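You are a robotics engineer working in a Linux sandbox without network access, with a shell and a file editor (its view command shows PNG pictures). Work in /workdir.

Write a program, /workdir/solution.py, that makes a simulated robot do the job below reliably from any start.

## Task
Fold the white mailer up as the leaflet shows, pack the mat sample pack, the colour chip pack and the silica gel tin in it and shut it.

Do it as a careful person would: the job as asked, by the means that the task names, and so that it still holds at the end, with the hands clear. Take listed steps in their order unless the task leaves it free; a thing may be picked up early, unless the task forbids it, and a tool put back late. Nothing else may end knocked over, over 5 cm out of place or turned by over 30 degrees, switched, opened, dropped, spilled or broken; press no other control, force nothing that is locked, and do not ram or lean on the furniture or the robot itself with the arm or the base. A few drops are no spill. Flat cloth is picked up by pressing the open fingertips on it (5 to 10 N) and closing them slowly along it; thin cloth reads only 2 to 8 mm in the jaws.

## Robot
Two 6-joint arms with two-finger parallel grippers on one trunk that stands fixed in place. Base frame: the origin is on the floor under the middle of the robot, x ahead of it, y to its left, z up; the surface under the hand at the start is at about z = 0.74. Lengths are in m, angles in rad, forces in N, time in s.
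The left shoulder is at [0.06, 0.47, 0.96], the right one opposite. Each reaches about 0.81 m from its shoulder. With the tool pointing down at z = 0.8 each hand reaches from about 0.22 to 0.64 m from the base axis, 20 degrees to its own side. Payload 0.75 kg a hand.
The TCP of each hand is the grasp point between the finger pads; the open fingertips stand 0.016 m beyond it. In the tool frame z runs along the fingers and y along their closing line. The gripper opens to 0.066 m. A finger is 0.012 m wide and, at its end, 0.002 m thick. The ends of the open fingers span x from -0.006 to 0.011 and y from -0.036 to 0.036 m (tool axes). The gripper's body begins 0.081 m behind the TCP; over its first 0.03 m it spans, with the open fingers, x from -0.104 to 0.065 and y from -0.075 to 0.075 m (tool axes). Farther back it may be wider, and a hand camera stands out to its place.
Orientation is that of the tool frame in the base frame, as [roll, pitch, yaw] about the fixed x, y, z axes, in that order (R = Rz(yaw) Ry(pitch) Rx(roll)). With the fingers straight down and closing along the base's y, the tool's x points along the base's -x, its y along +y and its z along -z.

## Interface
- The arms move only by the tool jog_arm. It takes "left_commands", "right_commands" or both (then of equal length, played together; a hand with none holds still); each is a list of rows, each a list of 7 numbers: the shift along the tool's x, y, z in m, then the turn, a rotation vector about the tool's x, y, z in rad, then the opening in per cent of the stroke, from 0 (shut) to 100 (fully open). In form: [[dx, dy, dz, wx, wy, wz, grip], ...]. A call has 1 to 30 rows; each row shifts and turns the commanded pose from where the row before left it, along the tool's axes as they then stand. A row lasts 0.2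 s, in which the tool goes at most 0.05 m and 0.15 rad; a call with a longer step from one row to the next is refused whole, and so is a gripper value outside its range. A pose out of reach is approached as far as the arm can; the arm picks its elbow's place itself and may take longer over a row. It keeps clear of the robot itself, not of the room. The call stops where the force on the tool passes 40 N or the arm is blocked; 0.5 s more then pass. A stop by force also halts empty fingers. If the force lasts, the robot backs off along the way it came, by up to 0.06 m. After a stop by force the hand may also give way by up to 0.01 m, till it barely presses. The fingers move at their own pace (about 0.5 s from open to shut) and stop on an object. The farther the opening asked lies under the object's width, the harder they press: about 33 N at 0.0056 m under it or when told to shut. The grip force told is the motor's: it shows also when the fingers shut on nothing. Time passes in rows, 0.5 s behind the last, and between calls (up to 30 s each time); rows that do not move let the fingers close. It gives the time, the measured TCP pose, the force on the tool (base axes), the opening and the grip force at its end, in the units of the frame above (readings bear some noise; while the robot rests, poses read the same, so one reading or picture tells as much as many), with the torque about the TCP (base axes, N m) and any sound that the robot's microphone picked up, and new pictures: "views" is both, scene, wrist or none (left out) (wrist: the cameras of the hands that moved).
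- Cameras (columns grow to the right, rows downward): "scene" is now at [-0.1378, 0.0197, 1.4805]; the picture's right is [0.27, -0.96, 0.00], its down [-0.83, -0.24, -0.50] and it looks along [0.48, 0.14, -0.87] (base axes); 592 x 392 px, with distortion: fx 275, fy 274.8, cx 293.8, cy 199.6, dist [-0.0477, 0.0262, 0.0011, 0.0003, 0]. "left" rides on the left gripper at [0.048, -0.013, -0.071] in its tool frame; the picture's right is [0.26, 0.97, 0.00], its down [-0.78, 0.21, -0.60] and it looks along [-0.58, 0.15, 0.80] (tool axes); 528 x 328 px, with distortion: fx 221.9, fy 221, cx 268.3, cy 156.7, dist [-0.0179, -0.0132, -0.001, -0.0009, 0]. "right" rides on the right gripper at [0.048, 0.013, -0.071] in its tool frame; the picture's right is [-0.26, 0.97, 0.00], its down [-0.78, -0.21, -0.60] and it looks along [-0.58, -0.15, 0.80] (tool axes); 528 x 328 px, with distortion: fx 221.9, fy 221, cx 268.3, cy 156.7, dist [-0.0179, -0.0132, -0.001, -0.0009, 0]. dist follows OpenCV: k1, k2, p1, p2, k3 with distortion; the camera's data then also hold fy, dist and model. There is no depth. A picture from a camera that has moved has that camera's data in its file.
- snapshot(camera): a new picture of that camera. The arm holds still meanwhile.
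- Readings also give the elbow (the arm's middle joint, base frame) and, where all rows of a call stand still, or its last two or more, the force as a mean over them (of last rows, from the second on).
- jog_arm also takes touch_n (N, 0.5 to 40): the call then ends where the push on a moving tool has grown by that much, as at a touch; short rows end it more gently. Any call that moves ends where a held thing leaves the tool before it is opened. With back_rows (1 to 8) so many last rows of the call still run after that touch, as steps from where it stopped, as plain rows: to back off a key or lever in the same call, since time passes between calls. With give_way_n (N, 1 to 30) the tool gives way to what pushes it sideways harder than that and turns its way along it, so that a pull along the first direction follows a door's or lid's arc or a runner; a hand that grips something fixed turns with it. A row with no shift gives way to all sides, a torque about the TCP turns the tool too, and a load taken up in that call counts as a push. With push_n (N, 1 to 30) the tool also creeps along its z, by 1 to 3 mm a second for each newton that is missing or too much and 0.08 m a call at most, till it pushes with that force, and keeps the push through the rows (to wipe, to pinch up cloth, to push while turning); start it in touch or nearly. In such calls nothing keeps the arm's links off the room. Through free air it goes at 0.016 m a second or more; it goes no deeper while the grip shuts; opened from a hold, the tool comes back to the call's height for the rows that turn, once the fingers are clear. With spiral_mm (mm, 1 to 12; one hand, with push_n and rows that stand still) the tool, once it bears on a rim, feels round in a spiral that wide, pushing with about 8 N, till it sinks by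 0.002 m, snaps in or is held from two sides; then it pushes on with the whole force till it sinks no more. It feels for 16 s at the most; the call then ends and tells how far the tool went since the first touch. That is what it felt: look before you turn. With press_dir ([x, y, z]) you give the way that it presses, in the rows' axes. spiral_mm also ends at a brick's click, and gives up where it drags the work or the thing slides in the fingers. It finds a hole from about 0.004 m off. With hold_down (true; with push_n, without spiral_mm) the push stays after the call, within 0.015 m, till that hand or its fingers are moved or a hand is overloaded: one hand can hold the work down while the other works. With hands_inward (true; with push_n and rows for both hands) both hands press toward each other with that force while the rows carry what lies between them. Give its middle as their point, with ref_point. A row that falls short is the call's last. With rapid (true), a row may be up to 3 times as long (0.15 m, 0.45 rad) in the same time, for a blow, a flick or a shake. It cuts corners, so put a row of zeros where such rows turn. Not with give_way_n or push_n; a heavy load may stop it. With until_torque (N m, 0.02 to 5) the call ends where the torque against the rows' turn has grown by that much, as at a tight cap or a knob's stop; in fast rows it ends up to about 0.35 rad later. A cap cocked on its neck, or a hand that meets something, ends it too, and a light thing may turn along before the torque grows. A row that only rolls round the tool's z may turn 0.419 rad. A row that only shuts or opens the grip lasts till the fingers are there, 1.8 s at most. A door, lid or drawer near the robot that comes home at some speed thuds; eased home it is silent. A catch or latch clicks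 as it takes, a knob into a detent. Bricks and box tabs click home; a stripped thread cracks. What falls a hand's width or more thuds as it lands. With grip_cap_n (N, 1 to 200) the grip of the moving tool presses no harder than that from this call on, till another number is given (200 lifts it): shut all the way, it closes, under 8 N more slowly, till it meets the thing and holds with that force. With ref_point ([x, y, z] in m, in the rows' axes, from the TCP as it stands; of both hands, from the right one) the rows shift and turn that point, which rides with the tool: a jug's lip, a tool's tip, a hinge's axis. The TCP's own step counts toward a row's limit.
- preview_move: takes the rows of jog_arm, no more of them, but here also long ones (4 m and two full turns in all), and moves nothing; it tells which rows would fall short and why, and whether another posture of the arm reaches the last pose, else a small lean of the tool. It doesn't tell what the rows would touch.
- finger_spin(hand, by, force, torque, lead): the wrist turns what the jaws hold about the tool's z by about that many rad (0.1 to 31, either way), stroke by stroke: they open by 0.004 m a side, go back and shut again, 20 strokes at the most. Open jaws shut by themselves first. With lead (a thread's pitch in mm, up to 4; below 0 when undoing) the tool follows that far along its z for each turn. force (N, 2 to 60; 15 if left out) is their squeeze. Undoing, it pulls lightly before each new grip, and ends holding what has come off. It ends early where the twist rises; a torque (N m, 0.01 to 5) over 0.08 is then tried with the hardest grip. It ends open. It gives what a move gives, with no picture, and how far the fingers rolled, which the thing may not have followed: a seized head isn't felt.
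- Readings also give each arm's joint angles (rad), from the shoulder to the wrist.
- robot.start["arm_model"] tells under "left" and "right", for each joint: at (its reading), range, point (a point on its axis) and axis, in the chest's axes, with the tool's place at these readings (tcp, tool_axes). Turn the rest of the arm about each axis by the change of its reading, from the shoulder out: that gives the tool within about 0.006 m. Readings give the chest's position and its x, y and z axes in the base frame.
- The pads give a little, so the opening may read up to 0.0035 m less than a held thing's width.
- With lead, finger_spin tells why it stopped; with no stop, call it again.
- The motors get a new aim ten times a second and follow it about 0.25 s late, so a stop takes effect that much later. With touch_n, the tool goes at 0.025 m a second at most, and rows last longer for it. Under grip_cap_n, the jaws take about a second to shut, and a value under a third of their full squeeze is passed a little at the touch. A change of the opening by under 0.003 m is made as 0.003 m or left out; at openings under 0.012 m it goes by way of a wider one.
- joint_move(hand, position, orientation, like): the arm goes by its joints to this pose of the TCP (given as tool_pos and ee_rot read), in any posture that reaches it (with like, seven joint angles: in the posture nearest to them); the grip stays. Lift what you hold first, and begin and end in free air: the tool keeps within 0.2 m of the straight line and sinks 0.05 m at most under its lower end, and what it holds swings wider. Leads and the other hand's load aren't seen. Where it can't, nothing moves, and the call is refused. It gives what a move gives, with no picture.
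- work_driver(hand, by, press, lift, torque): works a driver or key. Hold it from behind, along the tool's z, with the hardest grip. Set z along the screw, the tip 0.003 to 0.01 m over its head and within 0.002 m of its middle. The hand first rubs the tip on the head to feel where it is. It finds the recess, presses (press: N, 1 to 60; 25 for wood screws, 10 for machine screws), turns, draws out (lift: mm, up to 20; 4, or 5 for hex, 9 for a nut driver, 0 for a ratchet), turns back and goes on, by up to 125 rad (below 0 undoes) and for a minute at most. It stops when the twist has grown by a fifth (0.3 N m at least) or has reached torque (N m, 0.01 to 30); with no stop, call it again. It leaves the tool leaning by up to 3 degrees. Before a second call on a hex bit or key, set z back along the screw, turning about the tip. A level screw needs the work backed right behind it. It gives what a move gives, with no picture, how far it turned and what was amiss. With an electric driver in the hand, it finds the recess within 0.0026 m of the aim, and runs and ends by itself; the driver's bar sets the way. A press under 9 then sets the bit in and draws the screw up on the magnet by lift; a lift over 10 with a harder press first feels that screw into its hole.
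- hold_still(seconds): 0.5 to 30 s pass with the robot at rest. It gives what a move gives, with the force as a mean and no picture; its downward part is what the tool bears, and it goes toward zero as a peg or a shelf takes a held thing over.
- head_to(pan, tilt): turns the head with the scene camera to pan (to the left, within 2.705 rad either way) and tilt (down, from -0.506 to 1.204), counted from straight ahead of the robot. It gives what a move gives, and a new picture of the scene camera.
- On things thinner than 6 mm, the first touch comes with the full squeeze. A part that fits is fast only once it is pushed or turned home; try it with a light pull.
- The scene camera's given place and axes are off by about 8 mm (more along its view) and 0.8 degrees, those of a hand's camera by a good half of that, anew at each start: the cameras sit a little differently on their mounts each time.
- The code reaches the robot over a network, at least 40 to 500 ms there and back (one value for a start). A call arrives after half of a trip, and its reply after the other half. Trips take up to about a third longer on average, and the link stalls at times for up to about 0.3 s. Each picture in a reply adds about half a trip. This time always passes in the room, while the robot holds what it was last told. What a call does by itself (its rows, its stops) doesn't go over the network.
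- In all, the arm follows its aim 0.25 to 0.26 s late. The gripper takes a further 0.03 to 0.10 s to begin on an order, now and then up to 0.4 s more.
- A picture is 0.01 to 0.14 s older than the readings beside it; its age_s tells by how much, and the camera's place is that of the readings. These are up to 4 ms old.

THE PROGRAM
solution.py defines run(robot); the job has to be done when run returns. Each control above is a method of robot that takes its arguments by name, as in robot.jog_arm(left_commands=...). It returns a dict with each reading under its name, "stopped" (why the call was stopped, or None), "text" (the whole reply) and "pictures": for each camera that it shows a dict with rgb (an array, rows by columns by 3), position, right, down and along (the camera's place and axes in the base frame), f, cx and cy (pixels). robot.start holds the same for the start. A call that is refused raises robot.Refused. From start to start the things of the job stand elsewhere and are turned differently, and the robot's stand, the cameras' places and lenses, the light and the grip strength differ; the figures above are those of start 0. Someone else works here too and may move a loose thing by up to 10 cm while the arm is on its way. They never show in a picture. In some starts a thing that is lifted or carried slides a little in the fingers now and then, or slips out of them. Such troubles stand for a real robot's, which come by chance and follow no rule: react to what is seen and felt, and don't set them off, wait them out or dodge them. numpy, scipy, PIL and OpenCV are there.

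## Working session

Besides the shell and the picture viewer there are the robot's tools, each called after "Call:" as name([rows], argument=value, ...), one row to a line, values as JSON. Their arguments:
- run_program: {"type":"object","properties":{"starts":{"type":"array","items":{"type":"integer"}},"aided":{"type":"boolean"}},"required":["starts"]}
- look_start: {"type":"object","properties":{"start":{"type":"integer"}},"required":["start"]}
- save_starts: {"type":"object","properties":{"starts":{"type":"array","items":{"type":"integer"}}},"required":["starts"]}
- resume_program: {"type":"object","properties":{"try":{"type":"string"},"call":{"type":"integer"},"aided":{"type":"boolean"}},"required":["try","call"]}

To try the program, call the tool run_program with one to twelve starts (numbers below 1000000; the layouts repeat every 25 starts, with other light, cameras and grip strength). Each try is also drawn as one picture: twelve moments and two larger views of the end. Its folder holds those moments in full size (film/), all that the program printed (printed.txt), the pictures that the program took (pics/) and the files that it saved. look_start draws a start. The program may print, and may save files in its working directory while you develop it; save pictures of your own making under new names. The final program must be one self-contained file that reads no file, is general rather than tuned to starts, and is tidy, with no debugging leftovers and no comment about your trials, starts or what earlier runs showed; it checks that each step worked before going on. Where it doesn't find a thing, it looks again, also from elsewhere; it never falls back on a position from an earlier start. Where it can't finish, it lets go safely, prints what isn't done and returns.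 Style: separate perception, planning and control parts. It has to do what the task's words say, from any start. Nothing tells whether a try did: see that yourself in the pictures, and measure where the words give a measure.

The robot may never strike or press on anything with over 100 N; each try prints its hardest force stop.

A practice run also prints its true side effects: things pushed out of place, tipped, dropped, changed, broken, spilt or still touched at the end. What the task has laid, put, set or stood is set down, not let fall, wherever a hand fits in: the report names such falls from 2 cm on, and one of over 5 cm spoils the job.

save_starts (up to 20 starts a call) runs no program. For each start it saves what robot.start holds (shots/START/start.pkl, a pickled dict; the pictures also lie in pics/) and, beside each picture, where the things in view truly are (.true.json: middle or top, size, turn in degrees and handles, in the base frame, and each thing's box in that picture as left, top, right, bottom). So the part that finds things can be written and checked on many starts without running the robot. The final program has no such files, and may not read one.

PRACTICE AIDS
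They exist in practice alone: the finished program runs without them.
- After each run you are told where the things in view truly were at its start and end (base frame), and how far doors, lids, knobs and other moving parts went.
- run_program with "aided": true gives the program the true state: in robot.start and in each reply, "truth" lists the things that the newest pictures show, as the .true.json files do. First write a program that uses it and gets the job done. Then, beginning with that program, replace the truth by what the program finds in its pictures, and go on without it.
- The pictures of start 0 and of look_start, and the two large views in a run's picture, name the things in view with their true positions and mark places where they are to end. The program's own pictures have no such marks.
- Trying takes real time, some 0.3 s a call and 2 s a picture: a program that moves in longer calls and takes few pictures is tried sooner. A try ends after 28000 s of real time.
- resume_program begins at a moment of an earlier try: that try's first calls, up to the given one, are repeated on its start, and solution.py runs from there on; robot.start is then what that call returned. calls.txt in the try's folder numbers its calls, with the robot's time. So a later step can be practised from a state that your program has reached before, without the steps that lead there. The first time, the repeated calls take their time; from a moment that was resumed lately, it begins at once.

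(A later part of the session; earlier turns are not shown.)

```bash
cd /workdir && cat src/b_perception.py
```

```text
# ======================================================================================
# Perception
# ======================================================================================

class View:
    """A picture, its lens, and the best known pose of its camera."""

    def __init__(self, picture, place=None, axes=None, doubt=(8 * MM, 0.014)):
        self.picture, self.doubt = picture, doubt
        self.place, self.axes = given_pose(picture) if place is None else (place, axes)
        self.rgb = np.asarray(picture['rgb'])[..., :3]
        self.red, self.green, self.blue = (gaussian_filter(self.rgb[..., c].astype(np.float32), 0.7)
                                           for c in range(3))
        self.white = max(np.percentile(self.blue, 97), 120.0)
        self.card = (self.blue > 0.7 * self.red) & (self.blue > 0.42 * self.white) & (self.red > 0.7 * self.blue)
        self.wood = (self.blue < 0.66 * self.red) & (self.green > self.blue) & (self.red > 0.2 * self.white)

    def pose(self, nudge=None):
        if nudge is None:
            return self.place, self.axes
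        return self.place + nudge[:3], turn(nudge[3:]) @ self.axes

    def project(self, points, nudge=None):
        """Pixels of points; those behind the camera land far outside the picture."""
        place, axes = self.pose(nudge)
        seen = (np.asarray(points) - place) @ axes
        depth = np.maximum(seen[..., 2], 1e-4)
        x, y = seen[..., 0] / depth, seen[..., 1] / depth
        lens = self.picture
        k1, k2, p1, p2 = lens.get('dist', (0, 0, 0, 0))[:4]
        r2 = np.minimum(x * x + y * y, 2.5)
        gain = 1 + k1 * r2 + k2 * r2 * r2
        return np.stack([lens['f'] * (x * gain + 2 * p1 * x * y + p2 * (r2 + 2 * x * x)) + lens['cx'],
                         lens.get('fy', lens['f']) * (y * gain + p1 * (r2 + 2 * y * y) + 2 * p2 * x * y)
                         + lens['cy']], -1)

    def inside(self, pixels, margin=3):
        size = np.array(self.rgb.shape[1::-1])
        return np.all((pixels >= margin) & (pixels <= size - 1 - margin), -1)

    @staticmethod
    def sample(image, pixels):
        return map_coordinates(image.astype(np.float32, copy=False), [pixels[..., 1], pixels[..., 0]], order=1)


def given_pose(picture):
    left, _, right = np.linalg.svd(np.column_stack([picture['right'], picture['down'], picture['along']]))
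    return np.array(picture['position'], float), left @ right


# ------------------------------------------------------------------- finding the flat blank

def table_grid(step, height, xs=(-0.1, 0.95), ys=(-0.7, 0.7)):
    """Points of a level grid at a height over the table; rows run along x, columns along y."""
    x, y = np.meshgrid(np.arange(*xs, step), np.arange(*ys, step), indexing='ij')
    return np.stack([x, y, np.full(x.shape, TABLE + height)], -1)


def find_blank(view, near=None):
    """The flat blank's rough pose by its outline, and how much of it is in evidence (0 to 1)."""
    step, half = 5 * MM, 62
    grid = table_grid(step, CARD * MM)
    pixels = view.project(grid)
    evidence = view.sample(view.card, pixels) - view.sample(view.wood, pixels)
    allowed = True if near is None else np.linalg.norm(grid - near.origin, axis=-1) < 0.13
    yaws = np.radians(np.arange(0, 360, 3)) if near is None else near.yaw + np.radians(np.arange(-12, 13, 3))
    best = (-np.inf, None)
    for yaw in yaws:
        shape, blank = np.zeros((2 * half + 1,) * 2, np.uint8), Mailer(0, 0, yaw)
        for name in PANELS:
            corners = blank.face(name)[:, 1::-1] / step + half
            cv2.fillConvexPoly(shape, np.round(corners * 8).astype(np.int32), 1, shift=3)
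        rim = cv2.dilate(shape, np.ones((9, 9), np.uint8)) - shape
        pattern = (shape / shape.sum() - rim / rim.sum()).astype(np.float32) / 2
        score = cv2.filter2D(evidence, -1, pattern, borderType=cv2.BORDER_CONSTANT) * allowed
        spot = np.unravel_index(score.argmax(), score.shape)
        if score[spot] > best[0]:
            best = (score[spot], Mailer(*grid[spot][:2], wrap(yaw)))
    return best[1], best[0]


# ------------------------------------------------------------ fitting the mailer to its edges

def rim_points(name, step=4.0):
    """Points along a panel's outline with their outward normals, but for the notch and tabs."""
    outline, points, normals = PANELS[name].outline, [], []
    for a, b in zip(outline, np.roll(outline, -1, 0)):
        count = int(np.linalg.norm(b - a) / step)
        points += [a + (b - a) * (i + 0.5) / count for i in range(count)]
        normals += [unit([b[1] - a[1], a[0] - b[0]])] * count
    points, normals = np.array(points), np.array(normals)
    x, y = np.abs(points).T
    keep = ~((points[:, 1] < -110) & (x < 13)) & ~((x > 224) & (np.abs(y - 27.5) < 12))
    return points[keep], np.c_[normals, np.zeros(len(normals))][keep]


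RIMS = {name: rim_points(name) for name in PANELS}


def first_hit(mailer, place, points, skip=None, grow=0.0):
    """How far along the rays from place (1 at the points) card is met; inf where none is."""
    nearest = np.full(len(points), np.inf)
    for name, panel in PANELS.items():
        if name == skip:
            continue
        start = mailer.local(place, name)
        rays = mailer.local(points, name) - start
        sides = unit(np.roll(panel.outline, -1, 0) - panel.outline)
        inward = np.c_[-sides[:, 1], sides[:, 0]]
        for height in (0.0, CARD):
            with np.errstate(divide='ignore', invalid='ignore'):
                along = (height - start[2]) / rays[:, 2]
                spots = start[:2] + along[:, None] * rays[:, :2]
                hit = (along > 0) & np.all(spots @ inward.T > np.sum(panel.outline * inward, 1) - grow, 1)
            nearest = np.where(hit, np.minimum(nearest, along), nearest)
    return nearest


class Outline:
    """The points of the mailer's outline that a view should show against the table."""

    def __init__(self, view, mailer, nudge=None, names=PANELS):
        place = view.pose(nudge)[0]
        self.parts = []
        for name in names:
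            flat, normals = RIMS[name]
            eye = mailer.local(place, name)
            points = np.c_[flat, np.full(len(flat), CARD if eye[2] > CARD / 2 else 0.0)]
            self.parts.append((name, points, normals))
        points, beyond = self.points(mailer), self.points(mailer, 6.0)
        along = np.concatenate([mailer.at(p + np.cross(UP, n), name) for name, p, n in self.parts])
        pixels = view.project(points, nudge)
        tangents = unit(view.project(along, nudge) - pixels)
        normals = tangents[:, ::-1] * [1, -1]
        apart = np.sum((view.project(beyond, nudge) - pixels) * normals, 1)
        self.keep = (view.inside(pixels) & (np.abs(apart) > 0.6) & (first_hit(mailer, place, points) > 0.98)
                     & np.isinf(first_hit(mailer, place, self.points(mailer, 4.5))))
        self.pixels, self.normals = pixels[self.keep], (normals * np.sign(apart)[:, None])[self.keep]
        self.names = np.concatenate([[name] * len(p) for name, p, _ in self.parts])[self.keep]

    def points(self, mailer, beyond=0.0):
        return np.concatenate([mailer.at(p + beyond * n, name) for name, p, n in self.parts])


def seek_edges(view, pixels, normals, width):
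    """Along each normal: the offset at which card gives way to table, and whether there is one."""
    steps = np.arange(-width - 3, width + 3.01, 0.5)
    line = pixels[:, None] + steps[:, None] * normals[:, None]
    blue = view.sample(view.blue, line)
    fall = blue[:, 5:-7] - blue[:, 7:-5]
    plausible = (view.sample(view.card, line)[:, :-12] > 0.5) & (view.sample(view.wood, line)[:, 12:] > 0.5)
    offsets = steps[6:-6]
    best = np.argmax(fall * plausible * (1 - 0.4 * (offsets / width) ** 2), 1)
    rows, index = np.arange(len(best)), np.clip(best, 1, fall.shape[1] - 2)
    before, peak, after = (fall[rows, index + k] for k in (-1, 0, 1))
    found = plausible[rows, index] & (peak > 0.04 * view.white) & (best == index) & (peak >= np.maximum(before, after))
    return offsets[index] + 0.25 * (before - after) / np.minimum(before - 2 * peak + after, -1e-6), found


def solve(residuals, values, sigmas, scale, rounds=3):
    """Robust least squares about zero priors. Gives the values and their information."""
    for _ in range(rounds):
        errors = residuals(values)
        slopes = np.column_stack([(residuals(values + probe) - errors) / 0.02
                                  for probe in np.diag(sigmas * 0.02)])
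        weights = 1 / (1 + (errors / scale) ** 2) / max(scale, 0.8) ** 2
        information = slopes.T @ (slopes * weights[:, None]) + np.eye(len(values))
        values = values - sigmas * np.linalg.solve(information, slopes.T @ (weights * errors) + values / sigmas)
    return values, information / np.outer(sigmas, sigmas)


class Fit:
    """The mailer fitted to the edges in some views, whose cameras may each be a little off."""

    def __init__(self, views, mailer, loose=(), doubt=(5 * MM, 0.05), widths=(8, 5, 3, 2.5), fold_doubt=12.0):
        def model(values):
            folds = {name: mailer.folds[name] + change for name, change in zip(loose, values[3:])}
            return mailer.folded(folds).placed(*(values[:3] + [mailer.x, mailer.y, mailer.yaw]))

        def nudges(values):
            return values[3 + len(loose):].reshape(-1, 6)

        def residuals(values):
            shape = model(values)
            return np.concatenate([
                np.sum((view.project(outline.points(shape)[outline.keep][found], nudge) - targets) * normals, 1)
                for view, nudge, (outline, found, targets, normals) in zip(views, nudges(values), matches)])

        sigmas = np.concatenate([[doubt[0], doubt[0], doubt[1]], [fold_doubt] * len(loose),
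                                 *[np.repeat(view.doubt, 3) for view in views]])
        values = np.zeros(len(sigmas))
        for width in widths:
            matches = []
            for view, nudge in zip(views, nudges(values)):
                outline = Outline(view, model(values), nudge)
                offsets, found = seek_edges(view, outline.pixels, outline.normals, width)
                targets = outline.pixels + offsets[:, None] * outline.normals
                matches.append((outline, found, targets[found], outline.normals[found]))
            values, self.information = solve(residuals, values, sigmas, width / 4, 2)
        self.mailer, self.nudges = model(values), nudges(values)
        self.agreeing = int(np.sum(np.abs(residuals(values)) < 1.2))
        self.expected = sum(len(match[1]) for match in matches)


# ----------------------------------------------------------------------- calibrating a hand

def fit_fingers(view, opening):
    """The nudge of a hand's camera that lays the open fingers on their outline.

    The view's pose is given in the tool frame. Gives the nudge and its information.
    """
    shade = gaussian_filter(np.minimum(view.rgb.max(2), 0.55 * view.white).astype(np.float32), 0.8)
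    nudge, sigmas = np.zeros(6), np.repeat([3.5 * MM, 0.006], 3)
    for width in (16, 10, 6, 3, 3):
        points, targets, normals = [], [], []
        for side in (1, -1):
            corners = finger_corners(opening, side)
            pixels = view.project(corners, nudge)
            hull = cv2.convexHull(pixels.astype(np.float32), returnPoints=False)[:, 0]
            for i, j in zip(hull, np.roll(hull, -1)):
                length = np.linalg.norm(pixels[j] - pixels[i])
                if min(i, j) > 3 or length < 8:
                    continue
                parts = np.arange(3.5, length - 3, 3) / length
                edge = corners[i] + parts[:, None] * (corners[j] - corners[i])
                normal = unit(pixels[j] - pixels[i])[::-1] * [1, -1]
                normal *= np.sign(normal @ (pixels[i] - pixels.mean(0)))
                steps = np.arange(-width, width + 0.1, 0.25)
                line = view.project(edge, nudge)[:, None] + steps[:, None] * normal
                profile = view.sample(shade, line)
                rise = profile[:, 4:] - profile[:, :-4]
                found = rise.max(1) > 14
                points += list(edge[found])
                targets += list(line[np.arange(len(line)), rise.argmax(1) + 2][found])
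                normals += [normal] * found.sum()
        if len(points) < 30:
            return np.zeros(6), np.diag(sigmas ** -2.0)
        nudge, information = solve(lambda n: np.sum((view.project(points, n) - targets) * normals, 1),
                                   nudge, sigmas, width / 3)
    return nudge, information


class Calibration:
    """What the motors cannot tell: each joint's offset, and how each camera sits on its hand."""

    OFFSET_DOUBT = np.array([12, 16, 14, 30, 25, 25]) * 1e-3

    def __init__(self):
        self.offsets = {hand: np.zeros(6) for hand in SIDE}
        self.mounts = {hand: np.zeros(6) for hand in SIDE}
        self.finger_fits = {hand: [] for hand in SIDE}
        self.sightings = []

    @staticmethod
    def camera(hand, q, seat, offsets, mount):
        tcp, axes = forward(hand, q + offsets)
        return tcp + axes @ (seat[0] + mount[:3]), axes @ turn(mount[3:]) @ seat[1]

    def view(self, hand, picture, q, seat, doubt=(1.2 * MM, 0.004)):
        return View(picture, *self.camera(hand, q, seat, self.offsets[hand], self.mounts[hand]), doubt)

    def add(self, hand, picture, q, seat, opening, blank):
        """Take in a picture of the flat blank. Gives the blank's improved pose, or None."""
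        view = self.view(hand, picture, q, seat, (15 * MM, 0.06))
        seen = find_blank(view, blank)[0]
        fit = Fit([view], seen, doubt=(1e-6, 1e-6), widths=(18, 12, 8, 5, 3, 3))
        if fit.agreeing < 70:
            return None
        self.finger_fits[hand].append(fit_fingers(View(picture, *seat), opening))
        place, axes = view.pose(fit.nudges[0])
        spread = np.linalg.inv(fit.information[3:, 3:]) + np.diag(np.repeat([0.8 * MM, 0.003], 3) ** 2)
        weight = np.linalg.cholesky(np.linalg.inv(spread)).T
        self.sightings.append((hand, q, seat, seen.axes.T @ (place - seen.origin), seen.axes.T @ axes,
                               weight @ np.kron(np.eye(2), seen.axes)))
        return self.adjust(blank)

    def adjust(self, blank):
        """Find the offsets, mounts and blank's pose that best explain all sightings."""
        def unpack(values):
            return ({hand: values[12 * i:12 * i + 12].reshape(2, 6) for i, hand in enumerate(SIDE)},
                    blank.placed(*(values[24:] + [blank.x, blank.y, blank.yaw])))

        def residuals(values):
            arms, pose = unpack(values)
            errors = [values[24:] / [0.02, 0.02, 0.05]]
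            for hand, (offsets, mount) in arms.items():
                errors += [offsets / self.OFFSET_DOUBT, priors[hand][1] @ (mount - priors[hand][0])]
            for hand, q, seat, seen_place, seen_axes, weight in self.sightings:
                place, axes = self.camera(hand, q, seat, *arms[hand])
                errors.append(weight @ np.r_[pose.axes.T @ (place - pose.origin) - seen_place,
                                             turn_of(pose.axes.T @ axes @ seen_axes.T)])
            return np.concatenate(errors)

        priors = {}
        for hand, fits in self.finger_fits.items():
            fits = fits or [(np.zeros(6), np.diag(np.repeat([3.5 * MM, 0.006], 3) ** -2.0))]
            priors[hand] = (np.median([nudge for nudge, _ in fits], 0),
                            np.linalg.cholesky(np.mean([information for _, information in fits], 0)).T)
        start = np.concatenate([np.r_[self.offsets[hand], self.mounts[hand]] for hand in SIDE] + [np.zeros(3)])
        arms, pose = unpack(least_squares(residuals, start, loss='soft_l1', f_scale=2.0, x_scale=0.01,
                                          max_nfev=12).x)
        for hand, (offsets, mount) in arms.items():
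            self.offsets[hand], self.mounts[hand] = offsets, mount
        return pose
```

```bash
cd /workdir && for f in dev.py exp.py dry.py hand.py search.py t.py mk.sh lg.sh lib.py mont.py; do echo "#### $f"; cat $f; done; ls runs | tail -8; ls old v | head -80
```

```text
#### dev.py


# ---------------------------------------------------------------- development harness
import pickle, os, time, traceback
np.set_printoptions(precision=1, suppress=True, linewidth=220)
_f = open('log.txt', 'w')
def log(*a): print(*a, file=_f, flush=True)
TN={'front wall':'front','back wall':'back','lid':'lid','tuck flap':'tuck'}
for _w,_m in (('left','-'),('right','+')):
    for _a,_b in (('outer wall','outer'),('wall top','top'),('inner wall','inner'),('front ear','front ear'),('back ear','back ear'),('lid wing','wing')): TN[f'{_w} {_a}']=_b+_m
def true_folds(r): return {TN[t['name'][13:]]:t['now'] for t in r.get('truth') or [] if t['name'][13:] in TN and 'now' in t}
def tru(r,only=None):
    o=[f"box {np.array(t['centre'])*1000} {t['yaw']:.0f} t{t['tilt']}" for t in r.get('truth') or [] if t['name']=='white mailer']
    return ' '.join(o+sorted(f"{k.replace(' ear','E')}={v:.0f}" for k,v in true_folds(r).items() if abs(v)>0.7 and (only is None or any(k.startswith(x) for x in only))))
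class Proxy:
    def __init__(s,robot,n=0): s.robot=robot; s.n=n; s.start=robot.start; s.Refused=robot.Refused; s.last=robot.start; s.pic=None
    def __getattr__(s,name):
        def f(**k):
            r=getattr(s.robot,name)(**k); s.n+=1; s.last=r
            if r.get('pictures'): s.pic=r
            ex=[l[:200] for l in r['text'].split('\n') if l and not l.startswith(('clock','left_','right_','chest','head','left joints','right joints','stops so'))]
            if ex and name!='snapshot': log('   !',s.n,*ex)
            return r
        return f
def keep(J,view,tag=''):
    """store a view with the truth for offline work"""
    pickle.dump(dict(picture=view.picture,place=view.place,axes=view.axes,doubt=view.doubt,truth=J.hands.robot.last.get('truth'),box=(J.box.x,J.box.y,J.box.yaw,J.box.folds) if J.box else None,
        arms={h:(a.pose,a.opening) for h,a in J.arms.items()}),open(f'view{J.hands.robot.n:03d}{tag}.pkl','wb'))
def err(J,h):
    a=J.arms[h]; p,R=a.pose; return f"{h[0]} e{J.box.axes.T@(p-a.goal.tip)*1000} F{J.box.axes.T@a.force}"
def flat(o):
    if isinstance(o,dict): return {k:flat(v) for k,v in o.items()}
    if type(o) in (list,tuple): return type(o)(flat(v) for v in o)
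    if type(o).__name__ in ('Goal','Mailer','Pack'): return ('OBJ',type(o).__name__,flat(o.__dict__))
    return o
def unflat(o):
    if isinstance(o,dict): return {k:unflat(v) for k,v in o.items()}
    if type(o) is tuple and len(o)==3 and isinstance(o[0],str) and o[0]=='OBJ':
        x=object.__new__(globals()[o[1]]); x.__dict__.update(unflat(o[2])); return x
    if type(o) in (list,tuple): return type(o)(unflat(v) for v in o)
    return o
def mark(J,name):
    n=J.hands.robot.n
    pickle.dump(flat(dict(n=n,job={k:v for k,v in J.__dict__.items() if k not in('hands','arms')},cal=J.hands.calibration.__dict__,arms={h:{k:v for k,v in a.__dict__.items() if k!='calibration'} for h,a in J.arms.items()})),open(f'mark_{name}.pkl','wb'))
    log('== mark',name,n)
def run(robot):
    t0=time.time(); P=Proxy(robot); J=Job(P)
    if RESUME:
        s=unflat(pickle.load(open('/workdir/runs/'+RESUME,'rb'))); P.n=s['n']; J.__dict__.update(s['job']); J.hands.calibration.__dict__.update(s['cal'])
        for h,a in J.arms.items(): a.__dict__.update(s['arms'][h])
    try: exp(J)
    except Exception: log(traceback.format_exc()[-900:])
    log('calls',P.n,'time',round(time.time()-t0))
RESUME=None
def true_box(J):
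    r=J.hands.robot.last
    if globals().get('DRY'): return J.box
    t=[t for t in r['truth'] if t['name']=='white mailer'][0]
    J.box=Mailer(t['centre'][0],t['centre'][1],np.radians(t['yaw']),J.box.folds|true_folds(r)); return J.box
def see(J,h,tag,only=None): J.hands.picture('scene'); log(tag,err(J,h),tru(J.hands.robot.last,only))
def look_true(J): J.hands.picture('scene'); return true_box(J)
#### exp.py
RESUME='018_start7/mark_bench.pkl'
def pinches(J):
    H=J.hands
    for hand,name,foot,up,tilt in (('right','front',(70,-49.2),180,42),('right','back',(108,47.1),180,52),('right','inner+',(161.3,0),90,42),('left','inner-',(-161.3,0),90,42)):
        if hand=='left': H.jump('right',parked('right'))
        B=J.box; ok=J.pinch_up(hand,name,foot,0.0634,B.tool(up,90,0),tilt); see(J,hand,f'{name} {ok}'); true_box(J)
    mark(J,'pinched')
def walls(J):
    H=J.hands; B=look_true(J)
    J.hold('left',(-45,20),B.tool(-25,48,-90))
    J.overbend(front_stroke(J.box),20,[(0,-5,60)]); see(J,'right','front'); J.release('left'); B=look_true(J); mark(J,'front')
    J.hold('left',(-120,-12),B.tool(0,50,-90))
    J.overbend(lid_stroke(J.box),8,[(60,10,0)]); see(J,'right','lid'); true_box(J)
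    J.overbend(back_stroke(J.box),20,[(20,15,0),(70,20,30)]); see(J,'right','back'); J.release('left'); B=look_true(J); mark(J,'back')
def ears(J,s):
    H=J.hands; B=J.box; h=HAND_AT[s]
    J.hold(OTHER[h],(-45*s,-15),sided(B,s,0,65,90))
    for wall in ('front','back'):
        J.overbend(ear_stroke(J.box,wall,s),15,[(50*s,0,30),(60*s,0,80)]); see(J,h,wall+' ear'); true_box(J)
    mark(J,'ears'+MARK[s])
def roll(J,s):
    H=J.hands; B=J.box; h=HAND_AT[s]
    S=side_stroke(B,s); J.start_stroke(S); see(J,h,'rolled')
def exp(J):
    pinches(J); walls(J); ears(J,1); roll(J,1)
#### dry.py
# dry run of solution.py's exp with a perfect robot: python dry.py
import os,sys,pickle; os.makedirs('/tmp/dry',exist_ok=True); os.chdir('/tmp/dry')
G={}; exec(compile(open('/workdir/solution.py').read(),'solution.py','exec'),G); exec(open('/workdir/hand.py').read(),G); np=G['np']
class Fake:
    class Refused(Exception): pass
    def __init__(s): s.d=pickle.load(open('/workdir/shots/7/start.pkl','rb')); s.d['text']=''; s.start=s.d
    def __getattr__(s,n): return lambda **k: dict(s.d,pictures={} if n in('jog_arm','joint_move') else s.d['pictures'])
H=G['Hands']; om=H.move; A=G['Arm']; oro=A.row_to; trace=[]; JOB=[]
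oi=G['Job'].__init__
def init(s,r): oi(s,r); JOB.append(s)
G['Job'].__init__=init
Go=G['Goal']; ob=Go.but; Go.shape=None
def but(s,*a,**k):
    g=ob(s,*a,**k)
    if np.linalg.norm(g.tip-s.tip)<0.0005 or 'push' in k: g.shape=s.shape
    return g
Go.but=but
oa=G['Stroke'].add
def add(s,shape,*a,**k): oa(s,shape,*a,**k); s.goals[-1].shape=shape
G['Stroke'].add=add
obt=G['between']
def between(a,b,t):
    g=obt(a,b,t)
    if b.shape is not None: g.shape=b.shape if a.shape is None else b.shape.folded({k:a.shape.folds[k]*(1-t)+v*t for k,v in b.shape.folds.items()})
    return g
G['between']=between
def row_to(s,g): trace.append((s.hand,g,s.solve(g))); return oro(s,g)
A.row_to=row_to
def move(s,paths,*a,**k):
    trace.clear(); cur={h:x.goal for h,x in s.arms.items()}; om(s,paths,*a,**k)
    T={h:[t for t in trace if t[0]==h] for h in paths}; n=len(next(iter(T.values()))); W={}; last=None
    for i in list(range(0,n,2))+[n-1]:
        for h in T: cur[h]=T[h][i][1]
        last=next((cur[h].shape for h in T if cur[h].shape is not None),last and last.folded({k:min(v,max(JOB[0].box.folds[k],0.6*v)) for k,v in last.folds.items()}) if False else None)
        shape=last or JOB[0].box
        for h in cur:
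            if cur[h] is None: continue
            for key,d in G['clearance'](h,cur[h],shape).items():
                if d<{'tip':-3,'fing':1}.get(key[0],6) and d<W.get((h[0],)+key,(99,))[0]: W[(h[0],)+key]=(round(d),i)
        d,kk=G['hand_gap'](cur['left'],cur['right'])
        if d<15 and d<W.get(('gap',),(99,))[0]: W['gap',]=(d,i)
    q=np.array([t[2] for t in trace]); room=min(np.min(q-G['Q_MIN']),np.min(G['Q_MAX']-q),np.abs(q[:,4]).min())
    if W or room<0.09:
        f=sys._getframe(1); f=f.f_back if f.f_code.co_name=='go' else f
        print(f' call {s.robot.n} {f.f_code.co_name}:{f.f_lineno} n{n} room {room:.2f}',' '.join(f"{'/'.join(k)}:{d}@{i}" for k,(d,i) in sorted(W.items(),key=lambda t:t[1])[:7]))
H.move=move
A.pose=property(lambda s:(s.goal.tip,s.goal.axes) if s.goal else (np.zeros(3),np.eye(3)))
orr=A.read
def read(s,r): orr(s,r); s.opening=0.0633 if s.goal and s.goal.opening==0 else s.goal.opening if s.goal else 0.066
A.read=read
G['DRY']=True; G['err']=lambda J,h:''; G['log']=lambda *a: print(*a) if len(sys.argv)>1 or 'Trace' in str(a) or 'rror' in str(a) or 'Trouble' in str(a) else None; G['run'](Fake())
#### hand.py
# rough hand model for dry checks (tool frame, mm from TCP)
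def hand_boxes(h,opening):
    o=opening*500; w=max(52,o+42)
    return {'cam':((33,-13*SIDE[h]-15,-105),(65,-13*SIDE[h]+15,-66)),'body':((-38,-w,-150),(38,w,-81)),'d405':((-104,-25,-140),(-38,25,-81)),'wrist':((-30,-30,-220),(30,30,-150))}
def _boxpts(lo,hi,st=8):
    g=np.stack(np.meshgrid(*[np.linspace(a,b,max(2,int((b-a)/st)+1)) for a,b in zip(lo,hi)],indexing='ij'),-1).reshape(-1,3)
    return g[np.any((g==lo)|(g==hi),1)]/1000
def hand_points(h,opening):
    P={k:_boxpts(*b) for k,b in hand_boxes(h,opening).items()}
    F=[]
    for s in(1,-1):
        for L in np.arange(0.01,97,4):
            c=finger_corners(opening,s,L)[4:]; c[:,0]=np.clip(c[:,0],-.036,.027)
            u,v=np.meshgrid(*[np.linspace(0,1,2+int(L/12))]*2); u=u.reshape(-1,1);v=v.reshape(-1,1); F.append((c[0]*(1-v)+c[1]*v)*(1-u)+(c[2]*(1-v)+c[3]*v)*u)
    P['fing']=np.vstack(F); return P
def placed_points(h,g): return {k:g.tip+(v-TIP)@g.axes.T for k,v in hand_points(h,g.opening).items()}
def hand_gap(gl,gr):
    from scipy.spatial import cKDTree
    if np.linalg.norm(gl.tip-gr.tip)>0.42: return (999,'')
    A=placed_points('left',gl);B=placed_points('right',gr); T=cKDTree(np.vstack(list(B.values())))
    return min((round(T.query(v)[0].min()*1000),k) for k,v in A.items())
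def _panel_pts(name):
    o=PANELS[name].outline; g=np.stack(np.meshgrid(np.arange(o[:,0].min(),o[:,0].max(),5),np.arange(o[:,1].min(),o[:,1].max(),5)),-1).reshape(-1,2)
    s=unit(np.roll(o,-1,0)-o); n=np.c_[-s[:,1],s[:,0]]; g=g[np.all(g@n.T>=np.sum(o*n,1),1)]
    p=np.vstack([g,rim_points(name,2.0)[0]]); return np.c_[p,np.full(len(p),1.5)]
PPTS={n:_panel_pts(n) for n in PANELS}
def clearance(h,g,shape,extra={}):
    """{(part,panel):mm}; 'tip' is the last 20 mm of a finger"""
    out={}; o=g.opening*500
    clouds={n:shape.at(p,n) for n,p in PPTS.items()}|extra
    for n,P in clouds.items():
        if np.min(np.linalg.norm(P-g.tip,axis=1))>0.26: continue
        p=((P-g.tip)@g.axes+TIP)*1000
        for k,(lo,hi) in hand_boxes(h,g.opening).items():
            d=np.maximum(np.array(lo)-p,p-np.array(hi)); out[k,n]=np.min(np.linalg.norm(np.maximum(d,0),axis=1)+np.minimum(d.max(1),0))-1.5
        b=15.5-p[:,2]; y=np.abs(p[:,1])-o
        d=np.stack([-b,b-97,(np.maximum(-1.8-.343*b,-36)-p[:,0])*.95,(p[:,0]-np.minimum(9.2+.21*b,27))*.98,.085*b-y,(y-np.minimum(2.4+.41*b,42))*.92],1)
        d=np.linalg.norm(np.maximum(d,0),axis=1)+np.minimum(d.max(1),0)-1.5
        out['tip',n]=np.min(np.where(b<20,d,99)); out['fing',n]=np.min(np.where(b>=20,d,99))
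    for k,v in placed_points(h,g).items():
        if k!='fing':
            out[k,'table']=(v[:,2].min()-.74)*1000
        out[k,'deck']=np.min(np.maximum(v[:,0]-0.215,v[:,2]-0.835))*1000
    return out
def report(h,goals,shapes,other=None,limit=6,tag='',extra={}):
    worst={}
    for i,(g,s) in enumerate(zip(goals,shapes)):
        c=clearance(h,g,s,extra)
        if other is not None: d,k=hand_gap(*((g,other) if h=='left' else (other,g))); c['hand',k]=d-8
        for k,d in c.items():
            if d<(limit if k[0] not in('tip',) else -1.5) and d<worst.get(k,(99,))[0]: worst[k]=(round(d,1),i)
    print(tag,'bend %d room %.2f'%choose_bend(h,goals),'n',len(goals),' '.join(f'{k[0]}/{k[1]}:{d}@{i}' for k,(d,i) in sorted(worst.items(),key=lambda t:t[1])))
    return worst
#### search.py
# orientation search along a stroke; use after exec(lib.py)
from multiprocessing import Pool
def cloud(shape,name,extra=None):
    P=[];own=[]
    for n,p in PPTS.items():
        k=len(rim_points(n,2.0)[0]); q=np.vstack([p[:-k][::3],p[-k:][::2]]); P.append(shape.at(q,n)); own+=[n==name]*len(q)
    if extra is not None: P.append(extra); own+=[False]*len(extra)
    return np.vstack(P),np.array(own)
def fast_clear(h,g,P,own):
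    p=((P-g.tip)@g.axes+TIP)*1000; o=g.opening*500; c=99
    for k,(lo,hi) in hand_boxes(h,g.opening).items():
        d=np.maximum(np.array(lo)-p,p-np.array(hi)); c=min(c,np.min(np.linalg.norm(np.maximum(d,0),axis=1)+np.minimum(d.max(1),0))-1.5)
        cs=g.tip+(np.array(np.meshgrid(*zip(lo,hi))).reshape(3,-1).T/1000-TIP)@g.axes.T
        c=min(c,(cs[:,2].min()-.743)*1000,np.min(np.maximum(cs[:,0]-0.215,cs[:,2]-0.835))*1000)
    b=15.5-p[:,2]; y=np.abs(p[:,1])-o
    d=np.stack([-b,b-97,(np.maximum(-1.8-.343*b,-36)-p[:,0])*.95,(p[:,0]-np.minimum(9.2+.21*b,27))*.98,.085*b-y,(y-np.minimum(2.4+.41*b,42))*.92],1)
    d=np.linalg.norm(np.maximum(d,0),axis=1)+np.minimum(d.max(1),0)-1.5
    return min(c,np.min(np.where(own,np.where(b>20,d*4+6,99),d*1.5)))
def _one(i):
    h,mk,shape,name,O,bend,extra=_JOB[i]; P,own=cloud(shape,name,extra); out=[]
    for o in O:
        g=mk(shape.tool(*o)); q=posture(h,g.tip,g.axes,bend)
        if q is None or abs(q[4])<0.28 or q[2]<0.35 or min(np.min(q-Q_MIN),np.min(Q_MAX-q))<0.15: continue
        c=fast_clear(h,g,P,own)
        if c>-12: out.append((o,q,c))
    return out
def search(h,steps,azs,els,rolls,extra=None,want=16,bends=(1,-1),smooth=1.0):
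    """steps: (label,make_goal(axes),shape,panel)"""
    global _JOB
    O=[(a,e,r) for a in azs for e in els for r in rolls]
    for bend in bends:
        _JOB=[(h,mk,s,n,O,bend,extra) for _,mk,s,n in steps]
        with Pool() as p: C=p.map(_one,range(len(steps)))
        if not all(C): print('bend',bend,'none at',[s[0] for s,c in zip(steps,C) if not c]); continue
        cost=None;back=[]
        for i,c in enumerate(C):
            pen=np.array([max(0,want-x[2])**2/20 for x in c]); Q=np.array([np.r_[x[1],np.radians(x[0])*1.0] for x in c])
            if cost is None: cost=pen
            else:
                D=((Q[:,None]-Qp[None])**2).sum(2)*4*smooth+cost[None]; back.append(D.argmin(1)); cost=D.min(1)+pen
            Qp=Q
        j=[cost.argmin()]
        for b in back[::-1]: j.append(b[j[-1]])
        print('bend',bend,'cost %.1f'%cost.min(),' | '.join(f'{s[0]}: {tuple(int(v) for v in c[k][0])} c{c[k][2]:.0f} q5 {c[k][1][4]:.1f}' for s,c,k in zip(steps,C,j[::-1])))
#### t.py
exec(open('lib.py').read()); exec(open('search.py').read())
B=Mailer(0.40,0,-np.pi/2,{'front':85,'back':0,'inner+':22,'inner-':22})
def pts(h,g): return np.vstack(list(placed_points(h,g).values()))[::3]
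def st(B,crease,name,place,folds,**k):
    return [(f,(lambda S:lambda A:on_face(S,name,place,A,**k))(B.folded({crease:f})),B.folded({crease:f}),name) for f in folds]
print('holder back')
for pl in ((-125,-15),(-140,-10)):
    search('left',[(f,lambda A:touching(B.at([*pl,3]),UP,A),B.folded({'back':f}),'outer-') for f in (100,125,146)],range(-30,31,10),range(30,61,5),range(-180,180,45),smooth=1000)
X=pts('left',touching(B.at([-135,-12,3]),UP,B.tool(0,42,-90)))
print('lid'); search('right',st(B,'back','tuck',(64,234),(26,60,95,128)),range(130,221,10),range(11,54,7),range(-180,180,45),X)
print('back'); search('right',st(B,'back','back',(78,105),(68,100,125,148)),range(170,251,10),range(18,54,7),range(-180,180,45),X)
B=B.folded({'back':85}); X=pts('left',touching(B.at([-45,-15,3]),UP,B.tool(0,65,90)))
print('front ear'); search('right',st(B,'front ear+','front ear+',(128,-68),(-10,25,60,100,150)),range(130,221,10),range(30,74,7),range(-180,180,45),X)
print('back ear'); search('right',st(B.folded({'front ear+':86}),'back ear+','back ear+',(128,68),(-10,25,60,100,150)),range(130,231,10),range(30,74,7),range(-180,180,45),X)
#### mk.sh
cd /workdir; cat src/[a-e]_*.py dev.py "$@" > solution.py; python -m pyflakes solution.py 2>/dev/null | grep -v 'imported but\|redefinition' ; python -c "import ast;ast.parse(open('solution.py').read())"
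#### lg.sh
cd /workdir; d=$(ls -d runs/* | tail -1); echo $d; ln -sfn $d last; cat $d/log.txt
#### lib.py
import pickle,time,json,glob,sys
for _f in sorted(glob.glob('/workdir/src/[a-e]_*.py')): exec(compile(open(_f).read(),_f,'exec'))
np.set_printoptions(precision=1,suppress=True,linewidth=200)
def save(n,im): cv2.imwrite('/workdir/v/'+n+'.png',im[...,::-1])
def seat_of(r,h):
    P=np.array(r[h+'_tool_pos']);S=Rotation.from_euler('xyz',r[h+'_ee_rot']).as_matrix();c,R=given_pose(r['pictures'][h])
    return inverse(h,P,S),(S.T@(c-P),S.T@R)
def draw(view,m,nudge=None,sc=2,im=None,col=(255,0,0)):
    if im is None: im=cv2.resize(view.rgb,None,fx=sc,fy=sc,interpolation=cv2.INTER_CUBIC)
    pl=view.pose(nudge)[0]
    for n in PANELS:
        f,_=RIMS[n]; P=m.at(np.c_[f,np.full(len(f),CARD if m.local(pl,n)[2]>1.5 else 0)],n); ok=first_hit(m,pl,P)>0.97
        uv=view.project(P,nudge); ok&=view.inside(uv)
        for u in (uv[ok]+.5)*sc-.5: cv2.circle(im,(int(round(u[0])),int(round(u[1]))),1 if sc>1 else 0,col,-1)
    return im
exec(open('/workdir/hand.py').read())
#### mont.py
import sys,glob
from PIL import Image, ImageDraw
# mont.py out cols scale files...
out,cols,sc=sys.argv[1],int(sys.argv[2]),float(sys.argv[3])
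fs=sys.argv[4:]
ims=[Image.open(f).convert('RGB') for f in fs]
w=int(max(i.width for i in ims)*sc);h=int(max(i.height for i in ims)*sc)
W=Image.new('RGB',(w*cols,h*((len(ims)+cols-1)//cols)))
for j,(f,i) in enumerate(zip(fs,ims)):
    i=i.resize((int(i.width*sc),int(i.height*sc)),Image.LANCZOS)
    ImageDraw.Draw(i).text((3,3),f.split('/')[-1][:-4],fill=(255,255,0))
    W.paste(i,((j%cols)*w,(j//cols)*h))
W.save(out)
020_start7
021_start7
022_start7
023_start7
024_start7
025_start7
026_start7
027_start7
old:
cal15.pkl
cal7.pkl
cal8.pkl
calib1.py
calib2.py
calib3.py
devbase.py
dv.py
fit0.py
kin.py

v:
a.png
b.png
m0.png
m1.png
m2.png
```

View /workdir/start0/pics/000_scene.png

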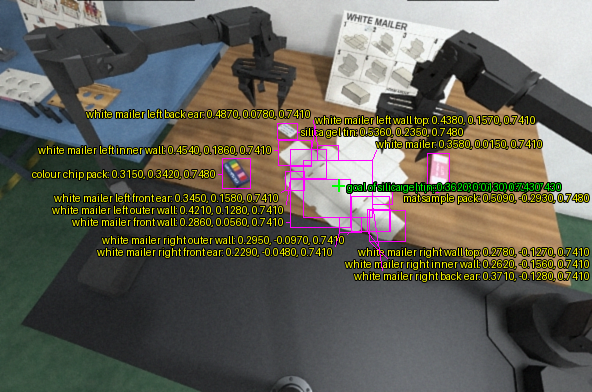

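```bash
cd /workdir && ls shots/7 shots/7/pics && python -c "
import json,glob
for f in glob.glob('shots/7/pics/*scene*.true.json'):
    t=json.load(open(f))
    t=t if isinstance(t,list) else t.get('things',t)
    for x in t: print(x)
" | cut -c1-330; cat runs/027_start7/log.txt | cut -c1-250 | tail -30
```

```text
shots/7:
pics
start.pkl

shots/7/pics:
000_left.json
000_left.png
000_left.true.json
000_right.json
000_right.png
000_right.true.json
000_scene.json
000_scene.png
000_scene.true.json
{'name': 'white mailer', 'centre': [0.354, 0.041, 0.741], 'size': [0.196, 0.105, 0.003], 'yaw': -92.0, 'tilt': 0, 'foot_top_z': [0.74, 0.743], 'box': [276, 154, 337, 189]}
{'name': 'mat sample pack', 'centre': [0.621, -0.254, 0.748], 'size': [0.13, 0.055, 0.016], 'yaw': 118.0, 'tilt': 0, 'foot_top_z': [0.74, 0.756], 'box': [374, 113, 411, 133]}
{'name': 'white mailer inside', 'top': [0.358, 0.041, 0.743], 'size': [0.152, 0.078], 'yaw': -92.0}
{'name': 'colour chip pack', 'centre': [0.417, 0.331, 0.748], 'size': [0.1, 0.05, 0.016], 'yaw': -97.0, 'tilt': 0, 'foot_top_z': [0.74, 0.756], 'box': [215, 135, 246, 155]}
{'name': 'silica gel tin', 'centre': [0.554, 0.305, 0.748], 'size': [0.065, 0.04, 0.016], 'yaw': -56.0, 'tilt': 0, 'foot_top_z': [0.74, 0.756], 'box': [237, 112, 256, 126]}
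{'name': 'white mailer left inner wall', 'centre': [0.36, 0.237, 0.741], 'handles': [[0.361, 0.259, 0.741]], 'moves': 'turns', 'axis': [1.0, -0.03, 0.0], 'pivot': [0.359, 0.207, 0.741], 'now': 0.0, 'shut_open': [90.0, 0.0], 'box': [241, 150, 264, 175]}
{'name': 'white mailer right front ear', 'centre': [0.269, -0.075, 0.741], 'handles': [[0.273, -0.092, 0.741]], 'moves': 'turns', 'axis': [-1.0, 0.03, 0.0], 'pivot': [0.268, -0.052, 0.741], 'now': -0.0, 'shut_open': [90.0, 0.0], 'box': [331, 189, 347, 205]}
{'name': 'white mailer right outer wall', 'centre': [0.351, -0.088, 0.741], 'moves': 'turns', 'axis': [-1.0, 0.03, 0.0], 'pivot': [0.352, -0.057, 0.741], 'now': -0.0, 'shut_open': [90.0, 0.0], 'box': [334, 163, 355, 192]}
{'name': 'white mailer left wall top', 'centre': [0.359, 0.204, 0.741], 'moves': 'turns', 'axis': [1.0, -0.03, 0.0], 'pivot': [0.359, 0.2, 0.741], 'now': 0.0, 'shut_open': [90.0, 0.0], 'box': [257, 152, 265, 175]}
{'name': 'white mailer right wall top', 'centre': [0.35, -0.122, 0.741], 'moves': 'turns', 'axis': [-1.0, 0.03, 0.0], 'pivot': [0.35, -0.118, 0.741], 'now': 0.0, 'shut_open': [90.0, 0.0], 'box': [352, 166, 357, 191]}
{'name': 'white mailer right inner wall', 'centre': [0.349, -0.155, 0.741], 'handles': [[0.348, -0.178, 0.741]], 'moves': 'turns', 'axis': [-1.0, 0.03, 0.0], 'pivot': [0.35, -0.125, 0.741], 'now': 0.0, 'shut_open': [90.0, 0.0], 'box': [354, 166, 374, 193]}
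{'name': 'white mailer front wall', 'centre': [0.272, 0.043, 0.741], 'moves': 'turns', 'axis': [0.03, 1.0, 0.0], 'pivot': [0.302, 0.042, 0.741], 'now': -0.0, 'shut_open': [90.0, 0.0], 'box': [273, 179, 333, 205]}
{'name': 'white mailer left back ear', 'centre': [0.439, 0.156, 0.741], 'handles': [[0.436, 0.174, 0.741]], 'moves': 'turns', 'axis': [1.0, -0.03, 0.0], 'pivot': [0.441, 0.133, 0.741], 'now': 0.0, 'shut_open': [90.0, 0.0], 'box': [271, 141, 287, 154]}
{'name': 'white mailer left outer wall', 'centre': [0.358, 0.17, 0.741], 'moves': 'turns', 'axis': [1.0, -0.03, 0.0], 'pivot': [0.357, 0.139, 0.741], 'now': -0.0, 'shut_open': [90.0, 0.0], 'box': [259, 151, 283, 179]}
{'name': 'white mailer left lid wing', 'centre': [0.522, 0.145, 0.741], 'handles': [[0.533, 0.167, 0.741]], 'moves': 'turns', 'axis': [1.0, -0.03, 0.0], 'pivot': [0.52, 0.123, 0.741], 'now': 0.0, 'shut_open': [90.0, 0.0], 'box': [278, 123, 294, 141]}
{'name': 'white mailer right back ear', 'centre': [0.433, -0.079, 0.741], 'handles': [[0.428, -0.097, 0.741]], 'moves': 'turns', 'axis': [-1.0, 0.03, 0.0], 'pivot': [0.435, -0.056, 0.741], 'now': 0.0, 'shut_open': [90.0, 0.0], 'box': [336, 150, 351, 164]}
66 r e[ 0.6 -2.3 -3. ] F[ 0.5 -2.3 -4.8] box [390.   7. 742.] -96 t0 front=63
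to 112 30 r e[ 0.2  0.6 -2.1] F[ 2.7 -2.5  1. ] box [391.   7. 741.] -95 t0 front=110
   back r e[-1.7  0.1  2.3] F[-1.3  1.1  1.7] box [391.   7. 741.] -95 t0 front=65
to 112 30 r e[-0.   2.8 -0.2] F[ 1.2 -2.7  1.7] box [391.   7. 741.] -95 t0 front=112
   back r e[-1.3  0.7  1.6] F[-1.3 -0.2  1.5] box [391.   7. 741.] -95 t0 front=66
to 112 90 r e[-0.3  4.2 -0.7] F[-0.1 -1.6  2.6] box [391.   7. 741.] -95 t0 front=113
   back r e[-1.2  0.6  1.3] F[-0.9  0.8  1.7] box [391.   7. 741.] -95 t0 front=66
to 135 30 r e[-0.3  3.5 -0.9] F[ 1.  -2.5  1.6] box [391.   7. 741.] -95 t0 front=134
   back r e[-0.9 -0.7 -1.2] F[-7.   2.1 -2.4] box [391.   7. 741.] -95 t0 front=80
to 135 90 r e[-0.1  4.3 -1.7] F[ 1.2 -2.1  2.6] box [392.   8. 741.] -95 t0 front=135 frontE+=-2 frontE-=-2
   back r e[-1.5 -0.7  1.2] F[-6.8  1.4 -1.8] box [392.   8. 741.] -95 t0 front=80 frontE+=-1 frontE-=-1
to 150 60 r e[-2.3  0.4  2.5] F[ 2.1 -2.7  7.6] box [392.   8. 741.] -95 t0 front=142 frontE+=-17 frontE-=-17
   back r e[-1.5 -0.8 -1.6] F[-6.   2.1 -1.4] box [392.   8. 741.] -95 t0 front=85 frontE+=-6 frontE-=-6
   120 s later r e[-2.6 -0.8  6.9] F[ 0.8  0.3 -0.2] box [392.   8. 741.] -95 t0 front=85 frontE+=-6 frontE-=-6
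calls 127 time 232
```

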